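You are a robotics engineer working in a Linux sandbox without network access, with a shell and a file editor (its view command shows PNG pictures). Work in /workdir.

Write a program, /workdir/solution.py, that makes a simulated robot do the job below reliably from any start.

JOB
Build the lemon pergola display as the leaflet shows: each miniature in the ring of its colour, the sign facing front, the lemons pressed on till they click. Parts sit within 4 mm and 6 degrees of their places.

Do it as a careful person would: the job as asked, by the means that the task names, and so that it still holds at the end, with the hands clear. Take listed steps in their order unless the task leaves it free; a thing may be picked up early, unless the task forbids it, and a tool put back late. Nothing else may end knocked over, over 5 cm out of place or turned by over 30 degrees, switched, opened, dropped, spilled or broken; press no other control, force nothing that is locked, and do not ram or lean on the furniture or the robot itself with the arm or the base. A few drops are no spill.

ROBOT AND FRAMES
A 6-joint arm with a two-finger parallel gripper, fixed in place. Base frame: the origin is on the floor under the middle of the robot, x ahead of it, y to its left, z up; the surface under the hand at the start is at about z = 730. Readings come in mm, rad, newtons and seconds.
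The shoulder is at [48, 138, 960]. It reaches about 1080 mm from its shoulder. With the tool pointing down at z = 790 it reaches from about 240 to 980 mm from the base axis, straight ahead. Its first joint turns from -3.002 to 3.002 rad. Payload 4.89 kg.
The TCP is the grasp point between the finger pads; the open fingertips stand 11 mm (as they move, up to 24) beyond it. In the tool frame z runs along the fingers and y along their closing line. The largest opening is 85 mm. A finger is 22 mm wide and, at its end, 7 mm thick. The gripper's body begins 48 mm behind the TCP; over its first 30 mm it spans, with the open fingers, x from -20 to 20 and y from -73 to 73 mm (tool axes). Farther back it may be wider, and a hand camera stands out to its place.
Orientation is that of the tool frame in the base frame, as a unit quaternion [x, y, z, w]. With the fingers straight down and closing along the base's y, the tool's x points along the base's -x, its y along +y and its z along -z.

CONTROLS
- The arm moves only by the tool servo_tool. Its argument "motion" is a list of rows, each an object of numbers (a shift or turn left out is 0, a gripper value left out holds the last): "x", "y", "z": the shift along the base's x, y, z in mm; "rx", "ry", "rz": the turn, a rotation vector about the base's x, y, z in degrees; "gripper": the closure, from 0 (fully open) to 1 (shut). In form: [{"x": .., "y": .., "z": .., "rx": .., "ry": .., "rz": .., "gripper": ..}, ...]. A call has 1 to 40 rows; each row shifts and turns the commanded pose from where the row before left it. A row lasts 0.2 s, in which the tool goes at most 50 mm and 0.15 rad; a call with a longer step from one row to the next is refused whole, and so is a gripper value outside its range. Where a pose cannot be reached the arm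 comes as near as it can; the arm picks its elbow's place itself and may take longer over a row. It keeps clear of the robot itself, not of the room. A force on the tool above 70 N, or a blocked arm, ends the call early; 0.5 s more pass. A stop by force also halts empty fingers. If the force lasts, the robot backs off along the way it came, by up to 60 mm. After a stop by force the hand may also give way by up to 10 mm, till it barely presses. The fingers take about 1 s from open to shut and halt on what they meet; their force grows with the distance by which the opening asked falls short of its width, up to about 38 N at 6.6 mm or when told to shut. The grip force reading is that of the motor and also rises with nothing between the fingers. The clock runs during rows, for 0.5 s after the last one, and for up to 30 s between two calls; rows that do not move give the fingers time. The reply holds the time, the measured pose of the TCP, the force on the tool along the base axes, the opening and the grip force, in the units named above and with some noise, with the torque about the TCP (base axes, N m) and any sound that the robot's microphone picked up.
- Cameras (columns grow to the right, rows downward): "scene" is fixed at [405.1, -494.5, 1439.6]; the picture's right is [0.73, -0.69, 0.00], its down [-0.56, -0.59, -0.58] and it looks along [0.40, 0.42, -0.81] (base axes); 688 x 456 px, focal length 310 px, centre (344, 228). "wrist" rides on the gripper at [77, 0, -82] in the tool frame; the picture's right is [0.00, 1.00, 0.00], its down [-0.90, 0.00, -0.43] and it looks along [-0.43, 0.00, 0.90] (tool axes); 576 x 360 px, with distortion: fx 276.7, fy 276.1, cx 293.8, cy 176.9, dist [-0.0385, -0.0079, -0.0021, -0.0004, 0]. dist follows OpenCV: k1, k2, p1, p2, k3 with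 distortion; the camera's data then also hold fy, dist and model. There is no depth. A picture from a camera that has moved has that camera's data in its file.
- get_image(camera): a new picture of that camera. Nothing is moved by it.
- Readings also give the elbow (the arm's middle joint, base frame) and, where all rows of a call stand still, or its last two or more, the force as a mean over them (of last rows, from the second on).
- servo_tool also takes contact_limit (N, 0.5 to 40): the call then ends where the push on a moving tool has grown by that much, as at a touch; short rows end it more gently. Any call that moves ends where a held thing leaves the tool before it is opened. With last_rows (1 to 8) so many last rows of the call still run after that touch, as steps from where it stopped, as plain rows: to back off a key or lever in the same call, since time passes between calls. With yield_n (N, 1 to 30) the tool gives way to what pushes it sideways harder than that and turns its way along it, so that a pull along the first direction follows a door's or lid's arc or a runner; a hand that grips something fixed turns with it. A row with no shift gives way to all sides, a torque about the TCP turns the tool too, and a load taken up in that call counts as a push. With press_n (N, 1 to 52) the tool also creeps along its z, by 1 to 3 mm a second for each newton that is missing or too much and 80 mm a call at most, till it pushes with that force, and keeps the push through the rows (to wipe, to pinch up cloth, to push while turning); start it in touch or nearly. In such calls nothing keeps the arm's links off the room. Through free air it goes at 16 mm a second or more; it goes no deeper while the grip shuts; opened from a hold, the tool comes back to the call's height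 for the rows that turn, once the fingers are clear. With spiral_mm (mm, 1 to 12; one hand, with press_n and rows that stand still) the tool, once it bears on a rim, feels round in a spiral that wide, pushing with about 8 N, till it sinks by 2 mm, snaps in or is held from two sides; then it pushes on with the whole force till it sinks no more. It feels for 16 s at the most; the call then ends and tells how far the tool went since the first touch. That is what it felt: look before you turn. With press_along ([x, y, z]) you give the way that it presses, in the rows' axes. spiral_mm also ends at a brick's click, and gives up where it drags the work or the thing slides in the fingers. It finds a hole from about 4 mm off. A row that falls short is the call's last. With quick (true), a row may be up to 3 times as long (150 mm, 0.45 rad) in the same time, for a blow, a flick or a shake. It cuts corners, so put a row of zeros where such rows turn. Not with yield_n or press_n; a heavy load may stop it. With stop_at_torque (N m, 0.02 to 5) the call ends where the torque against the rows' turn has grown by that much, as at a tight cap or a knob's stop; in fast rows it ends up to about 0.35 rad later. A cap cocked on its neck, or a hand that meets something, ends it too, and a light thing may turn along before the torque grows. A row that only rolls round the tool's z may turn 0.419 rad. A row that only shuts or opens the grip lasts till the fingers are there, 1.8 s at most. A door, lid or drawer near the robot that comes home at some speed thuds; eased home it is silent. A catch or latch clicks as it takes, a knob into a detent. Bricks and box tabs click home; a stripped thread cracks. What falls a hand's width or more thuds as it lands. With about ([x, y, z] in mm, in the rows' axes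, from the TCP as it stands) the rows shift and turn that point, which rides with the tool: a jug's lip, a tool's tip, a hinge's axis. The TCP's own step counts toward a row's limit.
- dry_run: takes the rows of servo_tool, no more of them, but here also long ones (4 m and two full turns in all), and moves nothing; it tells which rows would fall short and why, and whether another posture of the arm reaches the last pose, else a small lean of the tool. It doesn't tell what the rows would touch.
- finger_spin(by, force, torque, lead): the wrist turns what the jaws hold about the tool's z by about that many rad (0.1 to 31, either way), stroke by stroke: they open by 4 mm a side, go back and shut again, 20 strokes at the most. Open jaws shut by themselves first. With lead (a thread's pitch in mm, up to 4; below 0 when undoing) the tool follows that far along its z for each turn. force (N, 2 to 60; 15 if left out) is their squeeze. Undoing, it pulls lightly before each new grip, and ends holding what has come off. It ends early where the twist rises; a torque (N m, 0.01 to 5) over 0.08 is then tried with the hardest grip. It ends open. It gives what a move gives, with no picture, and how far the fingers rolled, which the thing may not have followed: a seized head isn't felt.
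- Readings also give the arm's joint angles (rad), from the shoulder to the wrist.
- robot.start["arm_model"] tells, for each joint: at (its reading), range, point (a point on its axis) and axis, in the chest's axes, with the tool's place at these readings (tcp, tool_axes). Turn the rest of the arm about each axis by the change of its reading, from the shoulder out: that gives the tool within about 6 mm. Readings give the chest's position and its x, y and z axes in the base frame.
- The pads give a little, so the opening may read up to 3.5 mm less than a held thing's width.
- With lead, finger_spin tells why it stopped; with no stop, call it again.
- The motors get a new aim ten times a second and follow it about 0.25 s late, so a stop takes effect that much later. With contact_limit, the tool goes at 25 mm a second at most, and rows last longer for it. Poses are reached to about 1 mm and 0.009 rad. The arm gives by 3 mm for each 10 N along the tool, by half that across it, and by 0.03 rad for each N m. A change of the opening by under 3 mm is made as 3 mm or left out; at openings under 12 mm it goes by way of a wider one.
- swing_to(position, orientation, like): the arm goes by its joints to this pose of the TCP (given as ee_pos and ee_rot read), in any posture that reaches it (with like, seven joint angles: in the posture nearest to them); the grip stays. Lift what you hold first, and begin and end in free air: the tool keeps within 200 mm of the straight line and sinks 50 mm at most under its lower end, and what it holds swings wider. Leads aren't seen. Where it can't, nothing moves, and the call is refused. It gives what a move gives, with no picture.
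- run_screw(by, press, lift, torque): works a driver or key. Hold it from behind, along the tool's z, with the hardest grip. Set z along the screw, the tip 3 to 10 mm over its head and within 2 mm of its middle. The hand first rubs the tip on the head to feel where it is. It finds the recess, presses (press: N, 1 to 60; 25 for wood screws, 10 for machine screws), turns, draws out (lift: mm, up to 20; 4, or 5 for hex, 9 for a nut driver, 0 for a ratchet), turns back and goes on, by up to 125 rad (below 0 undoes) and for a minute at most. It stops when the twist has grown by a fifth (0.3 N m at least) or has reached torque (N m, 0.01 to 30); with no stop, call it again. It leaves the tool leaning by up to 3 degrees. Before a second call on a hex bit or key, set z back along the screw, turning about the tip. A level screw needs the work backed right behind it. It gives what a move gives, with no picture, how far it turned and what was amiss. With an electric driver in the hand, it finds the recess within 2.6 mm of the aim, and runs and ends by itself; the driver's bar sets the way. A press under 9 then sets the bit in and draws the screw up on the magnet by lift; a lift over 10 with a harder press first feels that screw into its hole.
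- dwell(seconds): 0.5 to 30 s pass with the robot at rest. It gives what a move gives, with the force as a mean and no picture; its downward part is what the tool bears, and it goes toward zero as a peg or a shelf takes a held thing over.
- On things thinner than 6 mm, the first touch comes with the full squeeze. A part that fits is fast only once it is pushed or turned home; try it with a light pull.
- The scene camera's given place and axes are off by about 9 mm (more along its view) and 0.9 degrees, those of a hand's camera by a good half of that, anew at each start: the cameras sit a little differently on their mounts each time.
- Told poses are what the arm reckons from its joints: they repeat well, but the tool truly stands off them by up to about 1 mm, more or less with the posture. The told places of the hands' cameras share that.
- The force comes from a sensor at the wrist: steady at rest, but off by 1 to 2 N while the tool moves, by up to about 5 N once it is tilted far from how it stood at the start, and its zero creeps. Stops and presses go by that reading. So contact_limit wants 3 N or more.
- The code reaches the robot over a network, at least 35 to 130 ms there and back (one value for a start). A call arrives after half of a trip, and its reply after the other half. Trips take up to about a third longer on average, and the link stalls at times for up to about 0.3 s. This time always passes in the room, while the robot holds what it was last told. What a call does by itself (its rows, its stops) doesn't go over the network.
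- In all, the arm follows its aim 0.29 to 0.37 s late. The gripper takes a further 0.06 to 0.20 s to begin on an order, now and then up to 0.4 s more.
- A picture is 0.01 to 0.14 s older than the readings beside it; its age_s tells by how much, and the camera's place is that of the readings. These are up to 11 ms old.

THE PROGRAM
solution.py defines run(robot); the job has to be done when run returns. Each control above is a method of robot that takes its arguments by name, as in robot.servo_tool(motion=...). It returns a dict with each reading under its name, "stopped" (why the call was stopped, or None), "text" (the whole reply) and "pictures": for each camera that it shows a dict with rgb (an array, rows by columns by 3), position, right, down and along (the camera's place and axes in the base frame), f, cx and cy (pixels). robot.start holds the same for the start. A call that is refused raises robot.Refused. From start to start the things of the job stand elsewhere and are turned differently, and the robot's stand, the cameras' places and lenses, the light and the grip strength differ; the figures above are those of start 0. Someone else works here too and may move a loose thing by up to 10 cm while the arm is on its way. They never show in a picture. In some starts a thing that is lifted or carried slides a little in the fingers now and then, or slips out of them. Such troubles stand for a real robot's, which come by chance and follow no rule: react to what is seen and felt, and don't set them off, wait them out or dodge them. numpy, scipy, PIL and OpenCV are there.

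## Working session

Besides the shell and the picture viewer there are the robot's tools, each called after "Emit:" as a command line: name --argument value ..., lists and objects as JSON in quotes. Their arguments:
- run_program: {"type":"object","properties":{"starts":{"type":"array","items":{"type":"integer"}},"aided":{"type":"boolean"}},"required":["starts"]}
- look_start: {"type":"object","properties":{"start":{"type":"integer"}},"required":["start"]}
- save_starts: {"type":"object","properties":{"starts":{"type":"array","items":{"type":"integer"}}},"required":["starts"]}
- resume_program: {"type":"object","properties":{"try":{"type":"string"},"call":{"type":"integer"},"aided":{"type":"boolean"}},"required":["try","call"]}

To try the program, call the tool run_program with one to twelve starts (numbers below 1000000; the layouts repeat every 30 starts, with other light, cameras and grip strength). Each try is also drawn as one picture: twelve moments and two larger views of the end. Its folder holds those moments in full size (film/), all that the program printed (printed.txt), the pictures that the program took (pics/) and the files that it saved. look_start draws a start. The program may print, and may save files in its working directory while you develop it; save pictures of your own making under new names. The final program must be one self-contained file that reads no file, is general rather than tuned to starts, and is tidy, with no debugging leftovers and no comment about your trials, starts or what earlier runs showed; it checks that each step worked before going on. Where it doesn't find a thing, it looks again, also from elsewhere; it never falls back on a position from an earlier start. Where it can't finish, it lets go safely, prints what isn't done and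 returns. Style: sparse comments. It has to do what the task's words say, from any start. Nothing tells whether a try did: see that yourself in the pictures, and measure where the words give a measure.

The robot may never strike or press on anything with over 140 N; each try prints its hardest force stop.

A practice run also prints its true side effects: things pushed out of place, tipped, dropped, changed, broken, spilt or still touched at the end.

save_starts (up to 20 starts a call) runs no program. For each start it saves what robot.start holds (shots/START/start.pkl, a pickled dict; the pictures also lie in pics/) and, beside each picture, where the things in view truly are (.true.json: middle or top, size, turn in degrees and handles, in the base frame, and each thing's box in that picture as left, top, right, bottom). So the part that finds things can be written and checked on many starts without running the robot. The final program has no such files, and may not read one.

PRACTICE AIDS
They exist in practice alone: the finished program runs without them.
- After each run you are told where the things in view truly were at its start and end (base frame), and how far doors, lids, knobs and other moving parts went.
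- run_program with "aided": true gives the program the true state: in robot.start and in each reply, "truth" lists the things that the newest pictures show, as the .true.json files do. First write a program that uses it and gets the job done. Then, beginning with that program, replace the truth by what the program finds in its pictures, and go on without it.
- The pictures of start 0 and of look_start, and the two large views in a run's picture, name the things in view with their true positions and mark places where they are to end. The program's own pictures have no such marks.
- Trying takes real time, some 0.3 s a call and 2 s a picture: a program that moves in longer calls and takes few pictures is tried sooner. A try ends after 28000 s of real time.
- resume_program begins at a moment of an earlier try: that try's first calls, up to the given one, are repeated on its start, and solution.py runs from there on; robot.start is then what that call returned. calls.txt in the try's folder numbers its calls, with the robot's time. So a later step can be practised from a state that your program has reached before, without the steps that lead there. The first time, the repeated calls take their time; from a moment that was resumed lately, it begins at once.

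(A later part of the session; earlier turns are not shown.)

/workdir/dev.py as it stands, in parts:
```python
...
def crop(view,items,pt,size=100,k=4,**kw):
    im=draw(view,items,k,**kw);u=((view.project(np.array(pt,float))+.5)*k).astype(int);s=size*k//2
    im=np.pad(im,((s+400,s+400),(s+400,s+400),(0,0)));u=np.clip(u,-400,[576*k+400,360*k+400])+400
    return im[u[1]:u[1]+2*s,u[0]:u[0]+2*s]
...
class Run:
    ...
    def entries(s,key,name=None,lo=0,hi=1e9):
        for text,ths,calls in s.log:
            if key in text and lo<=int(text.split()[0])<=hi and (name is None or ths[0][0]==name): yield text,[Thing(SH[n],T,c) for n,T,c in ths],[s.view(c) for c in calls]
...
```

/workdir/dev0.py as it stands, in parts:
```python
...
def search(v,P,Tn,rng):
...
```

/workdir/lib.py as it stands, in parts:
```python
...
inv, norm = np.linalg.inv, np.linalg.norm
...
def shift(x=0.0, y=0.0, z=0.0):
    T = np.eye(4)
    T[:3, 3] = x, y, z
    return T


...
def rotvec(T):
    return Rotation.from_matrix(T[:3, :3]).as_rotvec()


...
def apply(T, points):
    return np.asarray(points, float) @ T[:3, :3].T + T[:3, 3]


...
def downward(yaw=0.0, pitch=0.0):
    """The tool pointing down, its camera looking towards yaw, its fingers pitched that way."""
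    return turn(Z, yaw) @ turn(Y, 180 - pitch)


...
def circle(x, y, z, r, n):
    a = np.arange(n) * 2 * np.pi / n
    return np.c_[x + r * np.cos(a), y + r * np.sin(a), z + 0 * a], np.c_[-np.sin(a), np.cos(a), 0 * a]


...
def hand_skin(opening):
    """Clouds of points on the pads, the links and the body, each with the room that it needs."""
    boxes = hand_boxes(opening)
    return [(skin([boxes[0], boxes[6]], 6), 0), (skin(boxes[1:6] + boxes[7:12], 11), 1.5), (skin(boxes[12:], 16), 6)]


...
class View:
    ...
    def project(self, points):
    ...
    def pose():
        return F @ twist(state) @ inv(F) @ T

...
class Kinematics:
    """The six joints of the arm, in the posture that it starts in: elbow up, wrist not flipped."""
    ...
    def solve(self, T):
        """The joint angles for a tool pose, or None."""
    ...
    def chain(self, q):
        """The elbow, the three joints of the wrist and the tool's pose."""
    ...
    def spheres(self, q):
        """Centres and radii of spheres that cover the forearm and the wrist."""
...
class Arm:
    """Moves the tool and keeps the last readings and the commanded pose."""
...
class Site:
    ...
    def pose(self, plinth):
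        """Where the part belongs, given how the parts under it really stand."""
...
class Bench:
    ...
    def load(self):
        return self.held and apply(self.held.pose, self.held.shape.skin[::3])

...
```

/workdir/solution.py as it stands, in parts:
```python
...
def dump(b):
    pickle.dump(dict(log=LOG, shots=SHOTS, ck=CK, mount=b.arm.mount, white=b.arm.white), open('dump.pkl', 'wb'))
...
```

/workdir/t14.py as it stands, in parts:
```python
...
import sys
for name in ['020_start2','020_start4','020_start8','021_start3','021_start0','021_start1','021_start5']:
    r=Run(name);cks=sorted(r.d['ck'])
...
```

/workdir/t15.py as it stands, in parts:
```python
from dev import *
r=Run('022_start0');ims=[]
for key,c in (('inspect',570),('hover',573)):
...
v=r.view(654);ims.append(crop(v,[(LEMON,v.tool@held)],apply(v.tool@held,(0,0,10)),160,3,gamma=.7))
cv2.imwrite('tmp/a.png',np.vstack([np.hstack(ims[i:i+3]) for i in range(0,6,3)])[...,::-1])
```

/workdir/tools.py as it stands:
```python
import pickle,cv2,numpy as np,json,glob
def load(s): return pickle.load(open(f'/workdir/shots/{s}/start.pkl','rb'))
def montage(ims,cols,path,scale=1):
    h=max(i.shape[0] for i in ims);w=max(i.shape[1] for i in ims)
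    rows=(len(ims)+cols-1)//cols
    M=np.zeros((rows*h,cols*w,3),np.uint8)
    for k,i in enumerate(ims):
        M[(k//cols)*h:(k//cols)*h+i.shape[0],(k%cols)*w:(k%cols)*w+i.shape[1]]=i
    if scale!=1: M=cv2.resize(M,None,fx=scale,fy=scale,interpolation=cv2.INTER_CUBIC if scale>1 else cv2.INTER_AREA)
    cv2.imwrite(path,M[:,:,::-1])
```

```bash
cd /workdir && sed -n 271,530p src/h_build.py; cat dev.py; cat sm.sh lg.sh par.sh t19.py
```

```text
        above = self.raised(place, place[2, 3] + top + 20 - apply(place, self.load())[:, 2].min())
        for attempt in range(len(JOGS)):
            self.track(self.sight(above)[1:])
            if self.insert(site, attempt):
                return
            self.arm.go(shift(z=site.sink + 14) @ self.arm.aim, 4)
        raise Trouble(f"the {self.held} does not go in")

    def press_home(self, site):
        """Presses on top of a part with the shut fingers, a lemon until it clicks."""
        arm, part = self.arm, site.part
        tall = part.shape.skin[:, 2].max()
        top = apply(part.pose, (0, 0, tall))
        tools = [(0, shift(*top) @ downward(yaw, pitch) @ shift(z=-fingertip(0)))
                 for yaw in range(0, 360, 15) for pitch in (0, 10)]
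        T = self.best_pose(tools, 0, self.obstacles(part), 20, 30)[1]
        if T is None:
            return
        self.travel(T @ shift(z=-BACK))
        arm.grip(0)
        arm.creep(shift(z=8) @ T, fingertip(0) * Z)
        arm.push(4, 30)
        seated, clicks = apply(site.pose(self.plinth.pose), (0, 0, tall))[2], arm.clicks
        note('touch', apply(arm.pose, fingertip(0) * Z)[2] - seated, arm.reply["force"])  # DEV
        for force in (20, 35, 50) if part.shape is LEMON else (20, 35):
            arm.send([arm.aim] * 6, press_n=force, press_along=[0, 0, -1])
            high = apply(arm.pose, fingertip(0) * Z)[2] - seated
            note('press', force, 'high', high, arm.reply["force"], arm.clicks - clicks)  # DEV
            if arm.clicks > clicks or (part.shape is not LEMON and high < 1):
                break
        arm.resync()
        arm.go(shift(z=BACK) @ arm.aim, 10)
        arm.resync()
        site.clicked = part.shape is LEMON and arm.clicks > clicks

    def bears(self, site):
        return any(site in other.on for other in self.sites if other.part)

    def judge(self, site, views, slack):
        """What the views tell of a placed part: it is "good", "high", "astray" or "gone"; None where they are unclear."""
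        part, shape = site.part, site.shape
        nominal, blockers = self.plinth.pose @ site.plan, self.standing(part)
        guesses = [(0, part.pose), (0.03, site.pose(self.plinth.pose))]
        if not self.bears(site):
            guesses.append((0.06, shift(z=site.sink / 2) @ guesses[1][1]))
        fits = [(doubt, refit(Thing(shape, T, part.colour), views, blockers, 3.0)) for doubt, T in guesses]
        seen = max(fits, key=lambda f: merit_of(f[1], views, blockers) - f[0])[1]
        merit = merit_of(seen, views, blockers)
        T = nearest_variant(shape, seen.pose, nominal)
        off = seen.middle - apply(nominal, shape.middle)
        askew = np.degrees(norm(rotvec(T @ inv(nearest_variant(shape, nominal, T)))))
        note('measure', part, inv(self.plinth.pose)[:3, :3] @ off, askew, 'merit', merit, things=[seen], views=views)  # DEV
        if merit < shape.likely:
            shown = np.mean([view.sees(apply(part.pose, shape.marks[0][1]), blockers) for view in views])
            faint = support(shape, seen.pose, views, blockers)[0] < 0.45
            return "gone" if merit < 0.2 and faint and shown > 0.4 else None
        part.pose = T
        in_line = norm(off[:2]) < (5 if site.on else 3) and askew < 4.8
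        if site.clicked or (in_line and abs(off[2]) < slack):
            return "good"
        return "high" if shape is LEMON or (in_line and off[2] > 0 and shape is not RAFTER) else "astray"

    def confirm(self, site, slack=2.0):
        """Checks that the part sits in its place, and presses it home where it stands high."""
        views, verdict = [self.look()], None
        for presses in range(3):
            views.append(self.look_at(site.part, views))
            self.track(views[-2:])
            verdict = self.judge(site, views[-2:], slack if presses == 0 else 3.2)
            if site.shape is LEMON and not site.clicked and verdict != "gone":
                verdict = "high"
            if verdict == "high" and presses < 2:
                self.press_home(site)
                views = [self.look()]
            elif verdict:
                break
        site.doubtful = verdict != "good"
        if verdict and site.doubtful and not self.bears(site) and (site.shape is not LEMON or verdict == "gone"):
            self.loose.append(site.part)
            site.part, site.clicked = None, False
        if verdict == "gone":
            raise Trouble(f"the {site} has fallen")

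    def review(self):
        """Looks at the whole display from three sides, and near by at each part that does not seem right."""
        views = []
        for _ in range(3):
            views.append(self.look_at(Thing(DISPLAY, self.plinth.pose), views, 270))
        self.track(views)
        for site in self.sites:
            if site.doubtful or (not self.bears(site) and self.judge(site, views, 3.2) not in ("good", None)):
                self.confirm(site, 3.2)

    def direct(self, thing, site):
        """The plan that takes a part straight to its place, or None."""
        if (thing.shape, thing.colour, quarter_of(thing)) == (site.shape, site.colour, 0) and not self.lying_on(thing):
            return self.plan(thing, variants(site.shape, site.pose(self.plinth.pose)), site.sink + 15, bound=16)
        return None

    def choose(self, site):
        """The loose part to take next: one that lies in the site's way, or else the handiest one for it.

        A rafter on its side goes first, while there is room to right it.
        """
        def cost(thing):
            if thing.shape is RAFTER and quarter_of(thing) and not self.lying_on(thing):
                return -1
            return (self.direct(thing, site) or [99])[0]

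        room = np.vstack([apply(shift(z=z) @ site.pose(self.plinth.pose), site.shape.skin) for z in (0, 15, 30)])
        things = ([t for t in self.loose if gap(t.boxes, room) < 1]
                  or [t for t in self.loose if (t.shape, t.colour) == (site.shape, site.colour)])
        if not things:
            raise Trouble(f"no {Thing(site.shape, None, site.colour)} is to be seen")
        return min(things, key=cost)

    def stopovers(self, thing, site):
        """Poses in which to leave a part so that it is better to take than it is now."""
        shape, quarter = thing.shape, quarter_of(thing)
        if isinstance(shape, Turned):
            return self.free_places(thing, np.eye(4) if shape is BOTTLE else placed(thing.pose, 0))
        if shape is not site.shape or quarter == 0:
            return self.free_places(thing, turn(X, 90 * quarter))
        way = 1 if quarter == 1 else -1
        if shape is RAFTER and quarter != 2:
            return [rolled(shape, T @ shift(y=y, z=7.5), 22 * way)
                    for T in variants(shape, site.pose(self.plinth.pose)) for y in (-16, 16)]
        return [shift(z=z) @ T for T in self.free_places(thing, turn(X, 90 * quarter - 56 * way)) for z in (0, 5)]

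    def to_come(self, thing):
        """The boxes of the parts that are yet to be placed, up to the last one of a thing's kind."""
        last = max(k for k, site in enumerate(self.sites) if site.shape is thing.shape)
        return boxes_of(Thing(site.shape, self.plinth.pose @ site.plan) for site in self.sites[:last + 1] if not site.part)

    def staging(self, thing, site):
        return self.plan(thing, self.stopovers(thing, site), LIFT, 35, later=self.to_come(thing))

    def hemmed_in(self, site):
        """A loose part that can be moved now, but would be hard to take once more of the display stands."""
        boxes = self.obstacles(*self.loose)
        for thing in self.loose:
            later = self.effort(thing, boxes + self.to_come(thing))
            if later > 15 or (later > 8 and self.effort(thing, boxes) < later - 5):
                note('hemmed in', thing, thing.middle, later)  # DEV
                if not self.lying_on(thing) and self.staging(thing, site):
                    return thing
        return None

    def rearrange(self, thing, site, views):
        """Moves a part that can't go straight to its place, or else one that is in its way."""
        for other in self.lying_on(thing) or [thing] + self.neighbours(thing, 40)[:3]:
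            if other is not thing or self.view is not views[-1]:
                views = self.inspect(other)
            plan = self.staging(other, site)
            if plan:
                _, hold, pick, place = plan
                note('stage', other, plan[0], 'tilts', angle(pick[:3, 2], -Z), angle(place[:3, 2], -Z), 'open', hold.opening, hold.tool[:3, 3], 'to', place[:3, 3])  # DEV
                self.pick(other, hold, pick, views)
                return self.set_down(place @ inv(hold.tool))
        raise Trouble(f"the {thing} can't be taken")

    def gauge(self, site):
        """Measures anew what a site rests on, since that has some play."""
        spot = Thing(site.shape, site.pose(self.plinth.pose))
        views = [self.look_at(spot)]
        views.append(self.look_at(spot, views))
        self.track(views)
        for support in site.on:
            self.judge(support, views, 3.2)

    def advance(self, site):
        """Fills a site, or prepares for that."""
        thing = self.hemmed_in(site)
        if thing:
            return self.rearrange(thing, site, self.inspect(thing))
        if site.shape is LEMON:
            self.gauge(site)
        thing = self.choose(site)
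        views = self.inspect(thing)
        plan = self.direct(thing, site)
        if plan is None:
            return self.rearrange(thing, site, views)
        _, hold, pick, place = plan
        note('plan', plan[0], 'tilts', angle(pick[:3, 2], -Z), angle(place[:3, 2], -Z), 'open', hold.opening, hold.tool[:3, 3])  # DEV
        self.pick(thing, hold, pick, views)
        clicks = self.arm.clicks
        self.put(site, place)
        site.part, site.clicked = self.release(), site.shape is LEMON and self.arm.clicks > clicks
        self.confirm(site)

    def let_go(self):
        """Puts a part that is still in the fingers back where it came from, or else on a bare spot."""
        if self.holding():
            for goal in [self.origin] + self.free_places(self.held, placed(self.origin, 0))[:12]:
                with suppress(Trouble):
                    return self.set_down(goal)
            if self.holding():
                self.arm.push(4, 400)
                self.loose.append(self.release())
        self.held = None

    def build(self):
        """Works until all sites are filled and looked over, or one step has failed too often."""
        tries, lost = Counter(), False
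        while True:
            site = next((site for site in self.sites if not site.part), None)
            tries[site] += 1
            if tries[site] > (12 if site else 3):
                return
            try:
                if lost:
                    self.let_go()
                    self.survey()
                    lost = False
                checkpoint(self)  # DEV
                if site:
                    self.advance(site)
                else:
                    self.review()
                    if not self.wanted():
                        return
            except Trouble as trouble:
                note('TROUBLE', trouble); self.troubles += 1  # DEV
                if self.troubles > MAX_TROUBLES: return  # DEV
                self.trouble, lost = trouble, True

    def stand_back(self):
        with suppress(Trouble):
            self.let_go()
            self.travel(placed(downward(), apply(self.fixtures[0].pose, (20, 60, 330))), 85)


def run(robot):
    builder = Builder(robot)
    builder.troubles = 0  # DEV
    try:
        builder.settle_in()
    except Trouble as trouble:
        print(f"Nothing is built: {trouble}.")
        return
    builder.build()
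    builder.stand_back()
    for site in builder.sites:
        if site.part and site.doubtful:
            print(f"Not sure: the {site} may not sit right.")
    missing = Counter(str(Thing(shape, None, colour)) for shape, colour in builder.wanted())
    if missing:
        print(f"Not placed: {', '.join(f'{count} x {name}' for name, count in missing.items())}; {builder.trouble}.")
    else:
        print("All parts are placed.")


MAX_TROUBLES = 5  # DEV
import glob,pickle,json,time
from tools import montage,load
LIB=''.join(open(f).read() for f in sorted(glob.glob('/workdir/src/[a-y]_*.py')))
open('/workdir/lib.py','w').write(LIB)
from lib import *
np.set_printoptions(suppress=True,precision=2,linewidth=200)
def oldviews(run,mount):
    out=[]
    for s in pickle.load(open(f'/workdir/runs/{run}/shots.pkl','rb')):
        if 'wrist' not in s['pictures']: continue
        r=s['state'];T=placed(twist(np.r_[0,0,0,Rotation.from_quat(r['ee_rot']).as_rotvec()]),r['ee_pos'])
        out.append(View(s['pictures']['wrist'],T,r['gripper_width'],mount,220.))
    return out
def draw(view,items=(),k=2,mask=False,blockers=(),gamma=1):
    im=cv2.resize((255*(view.rgb/255.)**gamma).astype(np.uint8),None,fx=k,fy=k,interpolation=cv2.INTER_CUBIC)
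    if mask:
        m=cv2.resize(view.free,None,fx=k,fy=k)>.5
        im[m!=ndimage.binary_erosion(m,border_value=1)]=(255,0,255)
    cols=[(0,255,0),(255,0,255),(0,255,255),(255,0,0),(0,0,255),(255,255,0)]
    for i,(sh,T) in enumerate(items):
        P,_=outline_in(view,sh,T,blockers)
        for u in view.project(apply(T,P)): cv2.circle(im,tuple(int(round(c*16)) for c in (u+.5)*k-.5),12 if k<3 else 18,cols[i%6],-1,cv2.LINE_AA,4)
    return im
def crop(view,items,pt,size=100,k=4,**kw):
    im=draw(view,items,k,**kw);u=((view.project(np.array(pt,float))+.5)*k).astype(int);s=size*k//2
    im=np.pad(im,((s+400,s+400),(s+400,s+400),(0,0)));u=np.clip(u,-400,[576*k+400,360*k+400])+400
    return im[u[1]:u[1]+2*s,u[0]:u[0]+2*s]
def survey(s,run='006'):
    S=pickle.load(open(f'/workdir/runs/{run}_start{s}/shots.pkl','rb'))
    M,P=pickle.load(open(f'/workdir/runs/{run}_start{s}/cal.pkl','rb'))
    vs=oldviews(f'{run}_start{s}',M)
    w=np.median(sample(vs[1].rgb,vs[1].project(apply(P,np.array([[[x,y,0] for x in range(-80,81,10) for y in (-35,45,60)]]))))[0],0)
    for v in vs: v.adjust(M,w)
    truth={}
    for x in S:
        for t in x.get('truth',[]): truth[(t['name'],tuple(t['centre']))]=t
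    return vs,P,list(truth.values())
def rect(v,T,w,h,res,step=10,gamma=.8):
    x,y=np.meshgrid(np.arange(-w,w,res),np.arange(h,-h,-res))
    im=sample(v.rgb,v.project(apply(T,np.stack([x,y,0*x],-1))),cv2.INTER_CUBIC);im=(255*(im/255.)**gamma).astype(np.uint8);o=im.copy()
    for x in np.arange(-(w//step)*step,w,step): cv2.line(o,(int(round((x+w)/res)),0),(int(round((x+w)/res)),im.shape[0]),(255,0,255) if x%(5*step)==0 else (0,255,255),1)
    for y in np.arange(-(h//step)*step,h,step): cv2.line(o,(0,int(round((h-y)/res))),(im.shape[1],int(round((h-y)/res))),(255,0,255) if y%(5*step)==0 else (0,255,255),1)
    return cv2.addWeighted(im,.7,o,.3,0)
SH={s.name:s for s in (PLINTH,BEAM,RAFTER,SIGN,BOTTLE,POST,LEMON,TABLE,LEAFLET,RACK_TRAY,RAIL_TRAY,DISPLAY)}
def things(s): return [Thing(SH[n],T,c) for n,T,c in pickle.load(open(f'/workdir/tmp/F{s}.pkl','rb'))]
import lib as _lib
def _note(*a,**k): pass
_lib.note=_note
class Run:
    def __init__(s,name):
        s.dir=(glob.glob(f'/workdir/runs/{name}*')or[name])[0];s.d=pickle.load(open(s.dir+'/dump.pkl','rb'));s.log=s.d['log'];s.cache={}
    def view(s,c):
        if c not in s.cache:
            p,T,w=s.d['shots'][c];f=sorted(glob.glob(f'{s.dir}/pics/*_wrist.png'),key=lambda f:int(f.split('/')[-1].split('_')[0]))
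            ks=sorted(s.d['shots']);f=f[len(f)-len(ks)+ks.index(c)]
            s.cache[c]=View(dict(p,rgb=np.ascontiguousarray(cv2.imread(f)[...,::-1])),T,w,s.d['mount'],s.d['white']);s.cache[c].call=c
        return s.cache[c]
    def entries(s,key,name=None,lo=0,hi=1e9):
        for text,ths,calls in s.log:
            if key in text and lo<=int(text.split()[0])<=hi and (name is None or ths[0][0]==name): yield text,[Thing(SH[n],T,c) for n,T,c in ths],[s.view(c) for c in calls]
    def builder(s,call):
        c=s.d['ck'][call];b=Builder.__new__(Builder);b.arm=Arm.__new__(Arm);b.arm.kin=Kinematics.__new__(Kinematics);b.arm.kin.__dict__.update(c['model'])
        u=lambda t:t and Thing(SH[t[0]],t[1],t[2])
        b.fixtures=tuple(map(u,c['fixtures']));b.loose=list(map(u,c['loose']));b.plinth=u(c['plinth']);b.sites=sites_in_order(c['colours'])
        for x,p in zip(b.sites,c['parts']): x.part=u(p)
        b.arm.aim=b.arm.pose=c['aim'];b.arm.opening=85;b.held=None;b.view=s.view(max(k for k in s.d['shots'] if k<=call+1));return b
#!/bin/bash
# summary of runs: sm.sh 022
for d in /workdir/runs/$1_start*; do n=$(basename $d); echo "=== $n"; ./lg.sh $n 'TROUBLE|STOP|CRASH|stage|hemmed|tight|set down|touch|thud|crash|pop|press ' ${2:-170} | head -${3:-22}
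./lg.sh $n 'lowered|inspect' 200 | awk '{if($3=="inspect"){printf "\n%s:", substr($4,1,3)} else printf " %.1f",$5}' | tr '\n' ' '; echo; done
#!/bin/bash
# lg.sh RUN [grep-pattern] 
cat /workdir/runs/$1*/log.txt | sed 's/stopped in row \([0-9]*\):.*got/row \1/; s/  */ /g' | grep -E "${2:-.}" | cut -c1-${3:-200}
export OMP_NUM_THREADS=1 OPENBLAS_NUM_THREADS=1
python3 -c "import dev"
python3 $1 "$2" $4 > tmp/o1 2>&1 & (sleep 1; python3 $1 "$3" $4 >tmp/o2 2>&1); wait; cat tmp/o1 tmp/o2
from dev import *
import sys
for name in sys.argv[1:]:
    r=Run(name);cks=sorted(r.d['ck'])
    for text,ths,vs in r.entries('inspect','lemon'):
        c=int(text.split()[0]);b=r.builder(max(k for k in cks if k<c))
        thing=min((t for t in b.loose if t.shape is LEMON),key=lambda t:norm(t.middle-ths[0].middle))
        z, blockers = b.fixtures[0].pose[2, 3], b.standing(thing)
        place = shift(*thing.middle[:2], z) @ turn(Z, heading(thing.pose[:, 2]))
        rivals = [Thing(LEMON, T) for T in ways_to_rest(LEMON, place, boxes_of([*b.fixtures[2:], b.plinth]))]
        t0=time.time();seen, merit = identify([thing] + rivals, vs, blockers, 7.0, True)
        print(name,c,'old',text.split()[-1],'new %.2f'%merit,(seen.middle-ths[0].middle).round(1),'turn %.1f'%angle(seen.pose[:3,2],ths[0].pose[:3,2]),'tilt %.0f'%angle(seen.pose[:3,2],Z),'%.1fs'%(time.time()-t0))
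```

```bash
cd /workdir && rm -rf src_bak3 && cp -r src src_bak3 && ls runs | tr '\n' ' ' && nproc && cat > t23.py <<'EOF'
from dev import *
import sys
tiles=[]
for name in ['022_start0','022_start7','022_start9','022_start1','021_start3','021_start5']:
    r=Run(name)
    for text,ths,vs in r.entries('inspect','lemon'):
        row=[]
        for v in vs:
            im=crop(v,[],ths[0].middle,90,2,gamma=.8)
            # draw axis
            row.append(im)
        im=np.hstack(row).copy()
        v=vs[0]
        for k,v in enumerate(vs):
            c=v.project(ths[0].middle);m=v.project(ths[0].pose[:3,3])
            p=((m-c)*2+90+[180*k,0]).astype(int);cv2.circle(im,tuple(map(int,p)),2,(255,0,0),-1)
        cv2.putText(im,f'{name[1:3]}s{name[-1]} {text.split()[0]} m{text.split()[-1]}',(2,12),0,.45,(255,0,255),1)
        tiles.append(im)
while len(tiles)%4: tiles.append(tiles[0]*0)
cv2.imwrite('tmp/a.png',np.vstack([np.hstack(tiles[i:i+4]) for i in range(0,len(tiles),4)])[...,::-1])
print(len(tiles))
EOF
python3 t23.py
```

```text
002_start1 003_start0 004_start0 005_start0 006_start0 006_start1 006_start2 006_start3 006_start4 006_start5 006_start6 006_start7 006_start8 006_start9 007_start2 008_start2 009_start2 010_start2 011_start2 012_start2 013_start2 014_start2 015_start9 016_start9 017_start9 018_start9 019_start9 020_start2 020_start3 020_start4 020_start7 020_start8 021_start0 021_start1 021_start3 021_start5 021_start7 022_start0 022_start1 022_start6 022_start7 022_start9 2
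32
```

View /workdir/tmp/a.png

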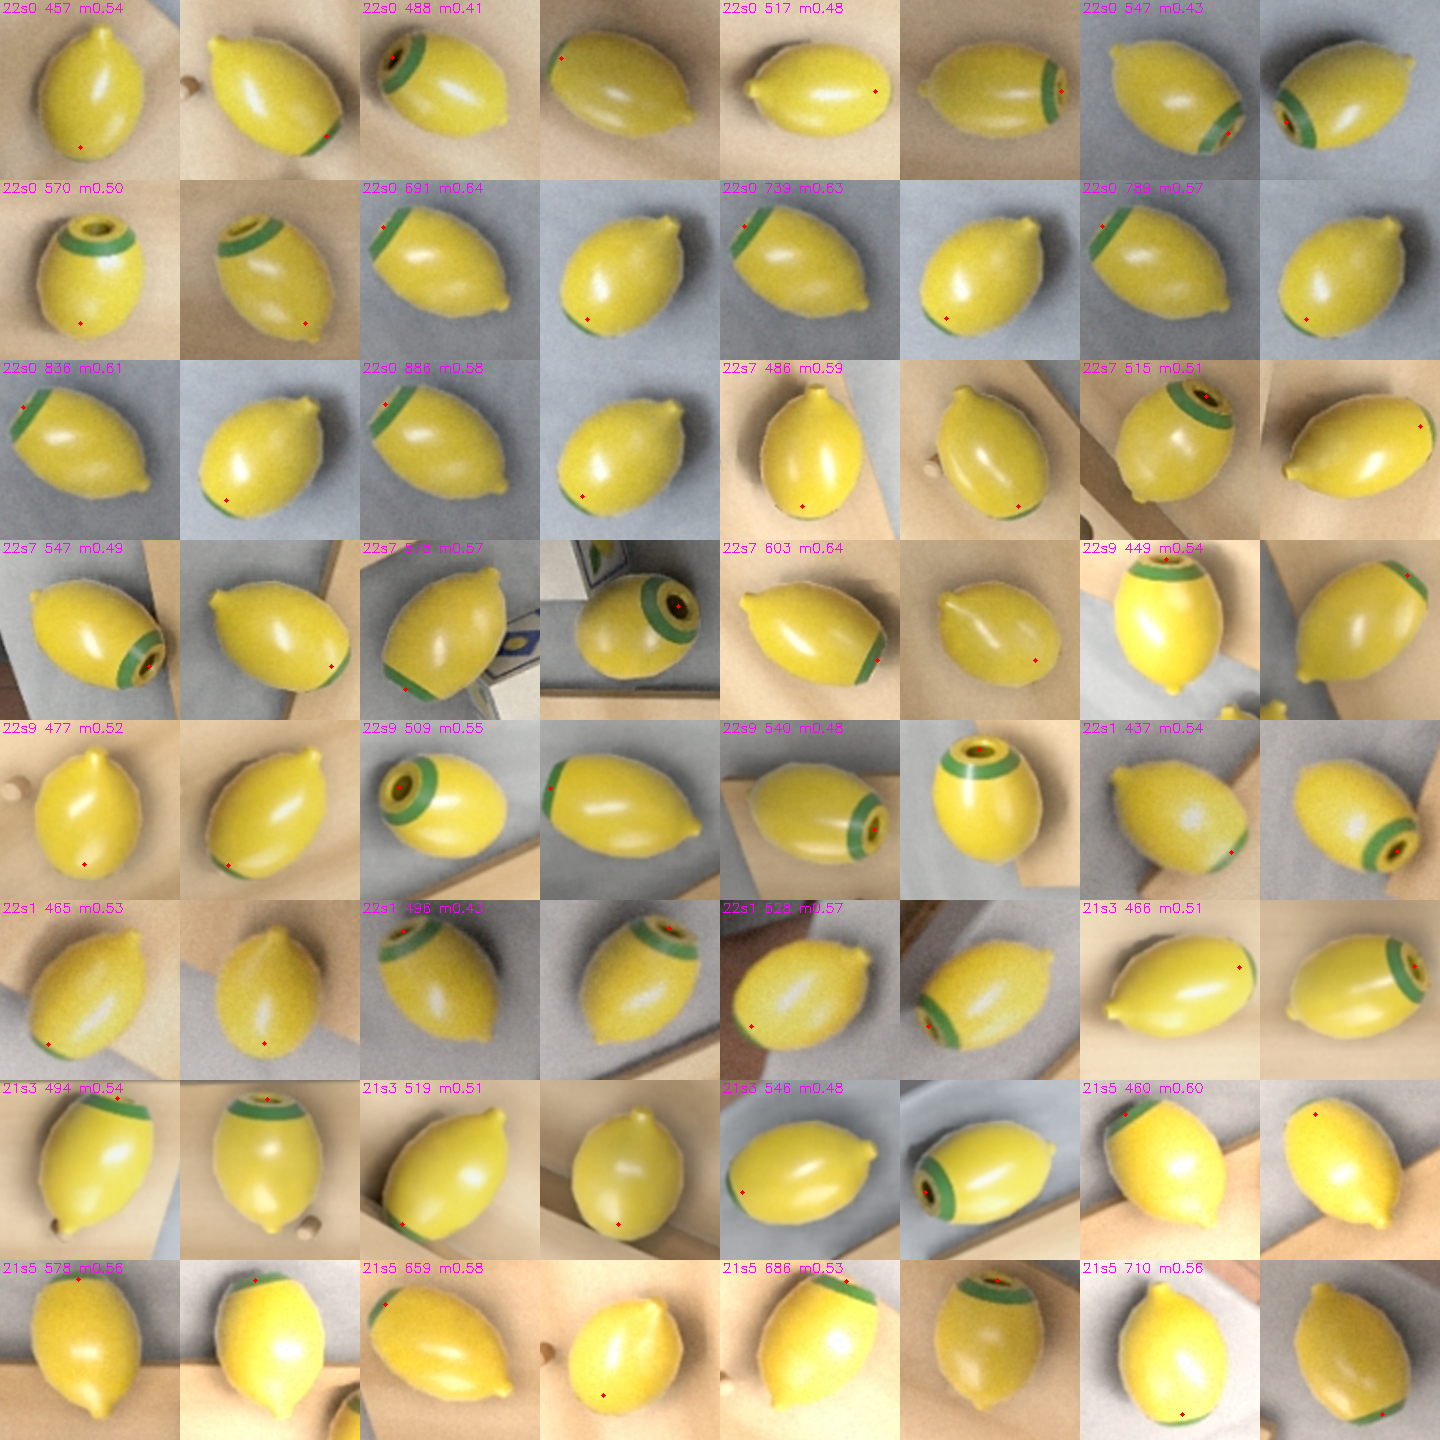

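```bash
cd /workdir && ./lg.sh 022_start0 'STOP|plan|TROUBLE' 330 | tail -14; sed -n '697,700p' runs/022_start0/calls.txt | cut -c1-600; grep -n "tinted\|\.marks" src/*.py | cut -c1-170
```

```text
 698 1201.9 STOP None [-1.3 0.0 2.3] [6.4 12.5 -0.7] [out of reach, approached as far as the arm can: row 26 (row 26: the arm would meet the robot's body; short by 6.0 mm and 0.14 rad)]
 698 1201.9 TROUBLE the arm was stopped on its way (None)
 739 1266.7 plan 8.50 tilts 24.85 75.00 open 44 [-16.4 0.0 24.4]
 746 1287.2 STOP None [-1.4 0.3 1.8] [6.6 11.9 0.8] [out of reach, approached as far as the arm can: row 26 (row 26: the arm would meet the robot's body; short by 6.0 mm and 0.14 rad)]
 746 1287.2 TROUBLE the arm was stopped on its way (None)
 789 1348.1 plan 8.54 tilts 25.60 75.00 open 44 [-16.4 0.0 24.4]
 796 1368.7 STOP None [-1.2 0.8 1.8] [6.3 11.7 -0.7] [out of reach, approached as far as the arm can: row 26 (row 26: the arm would meet the robot's body; short by 6.0 mm and 0.14 rad)]
 796 1368.7 TROUBLE the arm was stopped on its way (None)
 836 1422.7 plan 8.56 tilts 25.89 75.00 open 44 [-16.4 0.0 24.4]
 843 1443.2 STOP None [-1.2 0.9 2.2] [6.2 13.3 -0.7] [out of reach, approached as far as the arm can: row 25 (row 25: the arm would meet the robot's body; short by 2.0 mm and 0.052 rad)]
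 843 1443.2 TROUBLE the arm was stopped on its way (None)
 886 1509.8 plan 8.60 tilts 26.74 75.00 open 44 [-16.4 0.0 24.4]
 893 1530.3 STOP None [-1.5 1.0 2.1] [6.3 11.5 0.8] [out of reach, approached as far as the arm can: row 26 (row 26: the arm would meet the robot's body; short by 6.0 mm and 0.14 rad)]
 893 1530.3 TROUBLE the arm was stopped on its way (None)
697 1195.9 s servo_tool
698 1201.9 s servo_tool
699 1208.0 s servo_tool
700 1208.1 s get_image
src/b_shapes.py:13:        self.marks, self.likely, self.wobble, self.flips = marks, likely, wobble, flips
src/c_view.py:177:def tinted(views, points, name, blockers=()):
src/d_find.py:169:    colours = [tinted(views, apply(thing.pose, points), tint or thing.colour, list(blockers) + own)
src/d_find.py:170:               for tint, points in thing.shape.marks]
src/d_find.py:259:        for T in bars(shape.marks[0][0], shape.size[0], 17, 6 if shape is BEAM else 16):
src/h_build.py:324:            shown = np.mean([view.sees(apply(part.pose, shape.marks[0][1]), blockers) for view in views])
```

```bash
cd /workdir && cp solution.py tmp/sol_022.py && python3 -c "import dev" && cat lib.py > solution.py && cat >> solution.py <<'EOF'

import pickle
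def note(*a,**k): pass
def run(robot):
    arm=Arm(robot);rng=np.random.default_rng(1);out=[]
    q0=arm.kin.solve(arm.pose)
    while len(out)<450:
        T=shift(rng.uniform(350,950),rng.uniform(-550,550),rng.uniform(760,1100))@downward(rng.uniform(0,360),rng.uniform(-110,110))
        q=arm.kin.solve(T)
        if q is None: continue
        centres,radii=arm.kin.spheres(q);body=apply(T,hand_skin(85)[2][0][::7])
        room=(norm(body[:,None]-centres[:9],axis=2)-radii[:9]).min()+10
        if room>70 and rng.random()>0.02: continue
        poses=[arm.kin.chain(q0+t*(q-q0))[4] for t in np.linspace(0,1,21)[1:]]
        rows,last=[],arm.pose
        for P in poses:
            step=np.r_[P[:3,3]-last[:3,3],np.degrees(rotvec(P@inv(last)))];rows.append(dict(zip(("x","y","z","rx","ry","rz"),step.tolist())));last=P
        try: r=robot.dry_run(motion=rows);t=r['text']
        except robot.Refused as e: t='REF '+str(e)
        if len(out)<3: print(t[:500])
        out.append((q0,q,T,room,t))
    pickle.dump((out,arm.kin.__dict__),open('dry.pkl','wb'))
EOF
```

```text
(no output)
```

Emit:
run_program --starts '[0]' --aided true

```text
start 0: the program ran to its end; ended at 65 s after 450 calls; force stops 0; side effects: none; picture: runs/023_start0/film.png
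truly, at the start (base frame, mm): tiled pergola plinth middle [635.0, -128.0, 744.0], turned -13.0 degrees; chestnut post middle [758.0, 317.0, 831.0], turned -95.0 degrees; chestnut post middle [752.0, 250.0, 831.0], turned -95.0 degrees; chestnut post middle [746.0, 182.0, 831.0], turned -95.0 degrees; chestnut post middle [740.0, 114.0, 831.0], turned -95.0 degrees; notched beam middle [788.0, -411.0, 754.0], turned -90.0 degrees; notched beam middle [740.0, -411.0, 754.0], turned -90.0 degrees; pergola rafter middle [598.0, -296.0, 754.0], turned -90.0 degrees; pergola rafter middle [598.0, -346.0, 754.0], turned -90.0 degrees; pergola rafter middle [627.0, -404.0, 754.0], turned -91.0 degrees; pergola rafter middle [838.0, -352.0, 738.0], turned 166.0 degrees; lemon display miniature middle [650.0, 167.0, 789.0], turned -82.0 degrees; melon display miniature middle [664.0, 337.0, 789.0], turned -115.0 degrees; pistachio display miniature middle [645.0, 110.0, 789.0], turned -71.0 degrees; aniseed display miniature middle [654.0, 224.0, 789.0], turned -93.0 degrees; berry display miniature middle [659.0, 281.0, 789.0], turned -104.0 degrees
truly, at the end (base frame, mm): tiled pergola plinth middle [635.0, -128.0, 744.0], turned -13.0 degrees; chestnut post middle [758.0, 317.0, 831.0], turned -95.0 degrees; chestnut post middle [752.0, 250.0, 831.0], turned -95.0 degrees; chestnut post middle [746.0, 182.0, 831.0], turned -95.0 degrees; chestnut post middle [740.0, 114.0, 831.0], turned -95.0 degrees; notched beam middle [788.0, -411.0, 754.0], turned -90.0 degrees; notched beam middle [740.0, -411.0, 754.0], turned -90.0 degrees; pergola rafter middle [598.0, -296.0, 754.0], turned -90.0 degrees; pergola rafter middle [598.0, -346.0, 754.0], turned -90.0 degrees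; pergola rafter middle [627.0, -404.0, 754.0], turned -91.0 degrees; pergola rafter middle [838.0, -352.0, 738.0], turned 166.0 degrees; lemon display miniature middle [650.0, 167.0, 789.0], turned -82.0 degrees; melon display miniature middle [664.0, 337.0, 789.0], turned -115.0 degrees; pistachio display miniature middle [645.0, 110.0, 789.0], turned -71.0 degrees; aniseed display miniature middle [654.0, 224.0, 789.0], turned -93.0 degrees; berry display miniature middle [659.0, 281.0, 789.0], turned -104.0 degrees
every row is in reach
every row is in reach
every row is in reach
```

```bash
cd /workdir && cat > t24.py <<'EOF'
from dev import *
import re
out,kd=pickle.load(open('runs/023_start0/dry.pkl','rb'))
kin=Kinematics.__new__(Kinematics);kin.__dict__.update(kd)
print(kd)
print(Counter(re.sub(r'[\d.]+','#',t)[:110] for *_,t in out).most_common(6))
for q0,q,T,room,t in sorted(out,key=lambda o:o[3])[::12]: print('%.0f'%room,q,t[:150].replace('\n',' | '))
EOF
python3 t24.py
```

```text
{'limits': array([[-2.97,  2.97],
       [-1.66,  1.95],
       [ 0.03,  2.86],
       [-1.15,  4.76],
       [-2.97,  2.97],
       [-3.05,  3.05]]), 'base': array([ 60. ,   0. , 960.1]), 'upper': np.float64(424.98447508437226), 'fore': np.float64(391.96932681210853), 'aside': np.float64(134.05813999999998), 'wrist': np.float64(100.02964), 'hand': np.float64(242.11964000000003)}
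[('every row is in reach', 394), ("would fall short: row # (row #: the arm would meet the robot's body; short by # mm and # rad; no clear posture", 18), ("would fall short: row #, #, # (row #: the arm would meet the robot's body; short by # mm and # rad; no clear p", 8), ("would fall short: row #, #, #, # (row #: the arm would meet the robot's body; short by # mm and # rad; no clea", 6), ("would fall short: row #, # (row #: the arm would meet the robot's body; short by # mm and # rad; no clear post", 5), ("would fall short: row #, #, #, #, #, #, # (row #: the arm would meet the robot's body; short by # mm and # rad", 3)]
-37 [ 0.57  1.53  0.62 -0.95  2.79  1.52] would fall short: row 12, 13, 14, 15, 16, 17, 18, 19, 20 (row 12: the arm would meet the robot's body; short by 8.0 mm and 0.07 rad; no clear posture 
-27 [-0.7   1.51  0.31  0.08  2.57  0.15] every row is in reach
-17 [-0.14  1.47  0.45  4.04  2.82 -0.52] every row is in reach
-9 [-0.29  0.99  1.11  0.15  2.52  0.31] every row is in reach
-1 [ 0.2   1.    0.78 -0.09  2.35  0.21] every row is in reach
6 [ 0.2   0.86  1.61  4.58  2.42 -0.42] every row is in reach
10 [ 0.81  0.94  0.59  0.36  2.05 -0.19] every row is in reach
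15 [-0.06  0.22  1.77  1.38  2.37 -0.79] every row is in reach
17 [ 0.41  0.42  1.8   0.73  2.33 -0.05] every row is in reach
23 [0.26 0.85 1.91 4.24 2.61 0.07] would fall short: row 20 (row 20: the arm would meet the robot's body; short by 4.0 mm and 0.017 rad; no clear posture reaches the last pose from here
26 [ 0.29  1.1   1.25  4.05  2.45 -0.1 ] every row is in reach
28 [ 0.69  0.99  2.    4.26  2.53 -2.9 ] every row is in reach
30 [ 0.59 -0.1   2.1   1.73  2.65  1.88] every row is in reach
34 [ 0.41  0.37  2.59  3.89  2.63 -2.56] every row is in reach
36 [0.48 1.03 0.58 1.71 2.74 1.46] would fall short: row 18, 19, 20 (row 18: the arm would meet the robot's body; short by 12.0 mm and 0.052 rad; no clear posture reaches the last pose 
37 [0.05 1.15 1.26 4.34 2.38 2.87] every row is in reach
39 [-0.41  0.55  1.38  1.02  2.46  2.59] every row is in reach
40 [0.09 0.69 1.36 1.71 2.31 2.06] every row is in reach
42 [0.25 0.46 2.12 1.78 2.41 2.52] every row is in reach
45 [-0.25  1.29  0.79  2.38  2.59  1.23] would fall short: row 20 (row 20: the arm would meet the robot's body; short by 27.0 mm and 0.087 rad; no clear posture reaches the last pose from her
47 [0.34 0.31 2.3  3.83 2.47 0.28] every row is in reach
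49 [-0.42  0.87  0.96  2.03  2.38 -1.85] every row is in reach
50 [-0.36  1.15  0.95  2.24  2.31  1.36] every row is in reach
51 [0.28 0.88 1.02 1.89 2.27 1.6 ] every row is in reach
53 [-0.29  0.51  1.34  1.98  2.26  1.36] every row is in reach
54 [0.75 0.36 1.78 2.3  2.25 1.32] every row is in reach
56 [ 0.38 -0.02  2.2   1.93  1.99 -1.01] every row is in reach
57 [-0.45  0.61  1.07  1.23  1.96 -0.67] every row is in reach
59 [-0.38  1.09  0.81  0.93  1.96 -0.25] every row is in reach
60 [-0.27  0.93  1.31  2.62  2.28  1.03] every row is in reach
62 [0.26 0.58 2.02 3.02 2.29 0.97] every row is in reach
63 [-0.31  0.88  1.43  3.09  2.27 -2.56] every row is in reach
65 [-0.24  0.35  1.74  2.33  2.12  1.12] every row is in reach
67 [0.68 1.16 1.27 3.82 2.16 0.1 ] every row is in reach
68 [ 0.07  0.06  2.33  2.93  2.26 -2.33] every row is in reach
70 [ 0.47  0.93  1.26  3.42  2.14 -2.96] every row is in reach
99 [-0.03  0.64  1.2   1.8   1.48  1.24] every row is in reach
140 [0.32 0.56 1.68 2.62 1.02 2.22] every row is in reach
```

```bash
cd /workdir && cat > t24.py <<'EOF'
from dev import *
import re
out,kd=pickle.load(open('runs/023_start0/dry.pkl','rb'))
kin=Kinematics.__new__(Kinematics);kin.__dict__.update(kd)
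rows=[]
for q0,q,T,room,t in out:
    m=re.search(r'short: row (\d+)',t)
    if m:
        k=int(m.group(1));qq=q0+k/20*(q-q0);rows.append((qq,k,t))
def rooms(q):
    elbow,first,second,third,T=kin.chain(q)
    centres,radii=kin.spheres(q);body=apply(T,hand_skin(85)[2][0])
    d=norm(body[:,None]-centres[None],axis=2)-radii
    i=np.unravel_index(d[:,:9].argmin(),d[:,:9].shape);j=np.unravel_index(d[:,9:14].argmin(),d[:,9:14].shape)
    return 'fore %.0f (%d) %s w1 %.0f (%d) %s'%(d[:,:9].min(),i[1],hand_skin(85)[2][0][i[0]].round(),d[:,9:14].min(),j[1],hand_skin(85)[2][0][j[0]].round())
for qq,k,t in sorted(rows,key=lambda r:r[0][3]): print(qq,k,rooms(qq),re.search(r'\(row \d+: (.{20})',t).group(1))
EOF
python3 t24.py
```

```text
[ 0.41  1.17  0.34 -0.31  2.61  0.29] 19 fore -45 (6) [ 71.  -6. -84.] w1 4 (2) [  36.  -38. -175.] the arm would meet t
[-0.04  1.19  0.89 -0.04  2.59  0.48] 20 fore -35 (6) [ 93. -18. -73.] w1 2 (3) [  36.  -38. -190.] the arm would meet t
[-0.    0.81  0.83  0.04  2.37 -1.45] 13 fore 13 (6) [ 36.  38. -72.] w1 10 (2) [  36.   38. -190.] the arm would meet t
[-0.33  0.64  1.26  0.12  2.37  0.87] 12 fore 15 (6) [ 36. -38. -72.] w1 9 (3) [  36.  -38. -190.] the arm would meet t
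[-0.4   0.78  1.01  0.12  2.39 -1.64] 14 fore 23 (7) [  36.   38. -116.] w1 14 (2) [  36.   38. -190.] the arm would meet t
[0.37 0.92 1.08 0.13 2.3  0.95] 12 fore 24 (5) [ 36. -38. -72.] w1 14 (3) [  36.  -38. -190.] the arm would meet t
[-0.24  0.72  1.16  0.14  2.32  0.83] 12 fore 20 (6) [ 36. -38. -87.] w1 10 (3) [  36.  -38. -190.] the arm would meet t
[-0.1   1.14  0.82  0.15  2.41  0.71] 14 fore 6 (5) [ 93. -18. -73.] w1 5 (3) [  36.  -38. -190.] the arm would meet t
[-0.07  1.01  1.15  0.16  2.5  -1.53] 15 fore 19 (7) [  36.   38. -102.] w1 10 (2) [  36.   38. -175.] the arm would meet t
[-0.46  0.65  1.28  0.19  2.44 -1.55] 14 fore 23 (7) [  36.   38. -102.] w1 12 (2) [  36.   38. -190.] the arm would meet t
[0.59 0.57 1.54 0.2  2.36 0.9 ] 13 fore 24 (6) [ 36. -38. -72.] w1 11 (3) [  36.  -38. -190.] the arm would meet t
[0.1  1.04 1.54 0.27 2.64 0.67] 20 fore -2 (6) [ 98. -18. -84.] w1 1 (3) [  36.  -38. -190.] the arm would meet t
[0.17 0.94 1.37 0.28 2.73 0.61] 18 fore -14 (6) [103. -18. -95.] w1 -0 (3) [  36.  -38. -190.] the arm would meet t
[ 0.31  1.2   0.86  0.28  2.42 -2.27] 17 fore 28 (6) [-36.  38. -72.] w1 8 (3) [ -36.   38. -190.] the arm would meet t
[ 0.19  0.81  1.34  0.31  2.56 -2.43] 18 fore 19 (7) [ -36.   38. -102.] w1 2 (3) [ -36.   38. -190.] the arm would meet t
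[ 0.14  0.93  1.23  0.32  2.55 -2.18] 17 fore 27 (7) [ -36.   38. -102.] w1 8 (3) [ -36.   38. -190.] the arm would meet t
[ 0.89  0.66  1.1   0.37  2.49 -2.13] 15 fore 36 (7) [ -22.   38. -102.] w1 11 (3) [ -36.   38. -190.] the arm would meet t
[0.42 0.72 1.79 0.39 2.83 0.53] 20 fore -10 (6) [ 108.  -18. -106.] w1 -1 (2) [  36.  -38. -175.] the arm would meet t
[ 0.77  0.79  1.69  0.41  2.54 -2.21] 18 fore 31 (7) [ -36.   38. -102.] w1 7 (3) [ -36.   38. -190.] the arm would meet t
[-0.4   0.51  1.64  0.41  2.6  -2.28] 17 fore 25 (7) [ -36.   38. -102.] w1 4 (3) [ -36.   38. -190.] the arm would meet t
[ 0.21  1.    1.14  0.47  2.6  -2.09] 16 fore 33 (8) [   7.   38. -131.] w1 10 (3) [ -36.   38. -190.] the arm would meet t
[ 0.    0.82  1.87  0.64  2.64 -1.97] 17 fore 30 (8) [  22.   38. -131.] w1 12 (3) [ -22.   38. -190.] the arm would meet t
[0.5  0.7  2.06 0.74 2.73 0.59] 18 fore 15 (8) [  36.  -38. -116.] w1 -0 (3) [  36.  -38. -190.] the arm would meet t
[ 0.35  0.8   1.7   0.84  2.71 -2.58] 18 fore 16 (8) [ -36.   38. -116.] w1 0 (3) [ -36.   38. -190.] the arm would meet t
[0.44 0.93 0.7  1.72 2.62 1.32] 18 fore 26 (8) [ -36.  -38. -131.] w1 14 (3) [   7.  -38. -190.] the arm would meet t
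[ 0.41  1.21  0.77  1.76  2.8  -1.35] 20 fore 8 (8) [  36.   38. -116.] w1 3 (2) [  36.   38. -175.] the arm would meet t
[0.25 0.95 0.77 1.79 2.62 1.42] 19 fore 23 (8) [ -36.  -38. -131.] w1 15 (3) [  -7.  -38. -190.] the arm would meet t
[0.46 0.87 1.14 2.03 2.62 1.33] 17 fore 25 (8) [ -36.  -38. -131.] w1 14 (3) [   7.  -38. -190.] the arm would meet t
[ 0.72  0.79  1.51  2.07  2.8  -1.33] 20 fore 8 (8) [  36.   38. -116.] w1 3 (2) [  36.   38. -175.] the arm would meet t
[-0.07  0.67  1.59  2.09  2.81 -1.39] 20 fore 8 (8) [  36.   38. -116.] w1 5 (2) [  36.   38. -175.] the arm would meet t
[1.09 0.33 1.86 2.16 2.65 1.53] 19 fore 19 (8) [ -36.  -38. -131.] w1 11 (2) [ -36.  -38. -175.] the arm would meet t
[0.68 0.89 1.08 2.16 2.58 1.15] 17 fore 32 (8) [ -22.  -38. -131.] w1 13 (3) [  22.  -38. -190.] the arm would meet t
[-0.25  1.29  0.79  2.38  2.59  1.23] 20 fore 30 (8) [ -36.  -38. -131.] w1 14 (3) [   7.  -38. -190.] the arm would meet t
[0.6  1.32 0.38 2.41 2.58 0.78] 20 fore 33 (8) [  22.  -38. -131.] w1 3 (3) [  36.  -38. -190.] the arm would meet t
[0.08 0.94 0.88 2.43 2.6  0.89] 20 fore 34 (8) [   7.  -38. -131.] w1 5 (3) [  36.  -38. -190.] the arm would meet t
[-0.52  0.6   1.99  2.53  2.59  1.33] 16 fore 26 (8) [ -36.  -38. -131.] w1 15 (3) [   7.  -38. -190.] the arm would meet t
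[0.3  0.93 1.6  2.62 2.61 1.39] 19 fore 24 (8) [ -36.  -38. -131.] w1 15 (3) [  -7.  -38. -190.] the arm would meet t
[-0.5   0.39  1.79  2.68  2.58 -1.85] 17 fore 28 (8) [  36.   38. -131.] w1 15 (3) [  -7.   38. -190.] the arm would meet t
[ 0.28  0.76  1.74  2.72  2.71 -1.54] 17 fore 15 (8) [  36.   38. -116.] w1 9 (2) [  36.   38. -175.] the arm would meet t
[0.58 1.18 0.88 2.75 2.58 0.8 ] 20 fore 34 (8) [  22.  -38. -131.] w1 3 (3) [  36.  -38. -190.] the arm would meet t
[-0.31  0.73  1.55  2.9   2.57 -2.07] 18 fore 35 (8) [  22.   38. -131.] w1 11 (3) [ -36.   38. -190.] the arm would meet t
[ 0.41  1.2   0.74  2.93  2.6  -2.33] 17 fore 33 (8) [ -22.   38. -131.] w1 3 (3) [ -36.   38. -190.] the arm would meet t
[-0.38  0.51  1.91  2.98  2.57  0.88] 19 fore 35 (8) [   7.  -38. -131.] w1 5 (3) [  36.  -38. -190.] the arm would meet t
[ 0.77  0.93  1.6   3.    2.57 -1.92] 18 fore 31 (8) [  36.   38. -131.] w1 14 (3) [ -22.   38. -190.] the arm would meet t
[-0.18  0.86  1.61  3.37  2.79  0.57] 19 fore 10 (8) [  36.  -38. -116.] w1 -0 (3) [  36.  -38. -190.] the arm would meet t
[ 0.55  0.77  2.35  3.56  2.64 -1.87] 18 fore 27 (8) [  36.   38. -131.] w1 14 (3) [  -7.   38. -190.] the arm would meet t
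[-0.04  0.74  1.83  3.58  2.66 -2.44] 18 fore 24 (8) [ -36.   38. -116.] w1 1 (3) [ -36.   38. -190.] the arm would meet t
[0.12 0.58 2.24 3.62 2.68 0.72] 20 fore 23 (8) [  36.  -38. -116.] w1 0 (3) [  36.  -38. -190.] the arm would meet t
[0.99 0.66 1.81 3.78 2.82 0.18] 19 fore -8 (8) [  87.  -18. -116.] w1 -12 (1) [  87.  -18. -116.] the arm would meet t
[0.1  1.02 1.54 3.89 2.8  0.23] 20 fore -2 (8) [  87.  -18. -116.] w1 -7 (1) [  87.  -18. -116.] the arm would meet t
[-0.83  1.17  1.71  3.89  2.69 -2.62] 20 fore 16 (8) [ -36.   38. -116.] w1 1 (3) [ -36.   38. -190.] the arm would meet t
[0.26 0.85 1.91 4.24 2.61 0.07] 20 fore 6 (7) [  36.  -38. -131.] w1 4 (1) [  87.  -18. -116.] the arm would meet t
[ 0.07  0.73  2.25  4.33  2.58 -2.95] 20 fore 8 (7) [ -36.   38. -131.] w1 7 (2) [ -36.   38. -175.] the arm would meet t
[0.42 0.81 1.62 4.41 2.88 2.75] 20 fore -37 (7) [ -58.   18. -115.] w1 -6 (1) [ -58.   -6. -130.] the arm would meet t
[0.64 1.12 2.22 4.48 2.51 0.35] 20 fore 6 (6) [ -36.  -38. -146.] w1 5 (3) [  36.  -38. -190.] the arm would meet t
[-0.03  0.85  2.49  4.57  2.48  0.27] 20 fore 3 (6) [ -22.  -38. -146.] w1 7 (2) [  36.  -38. -175.] the arm would meet t
```

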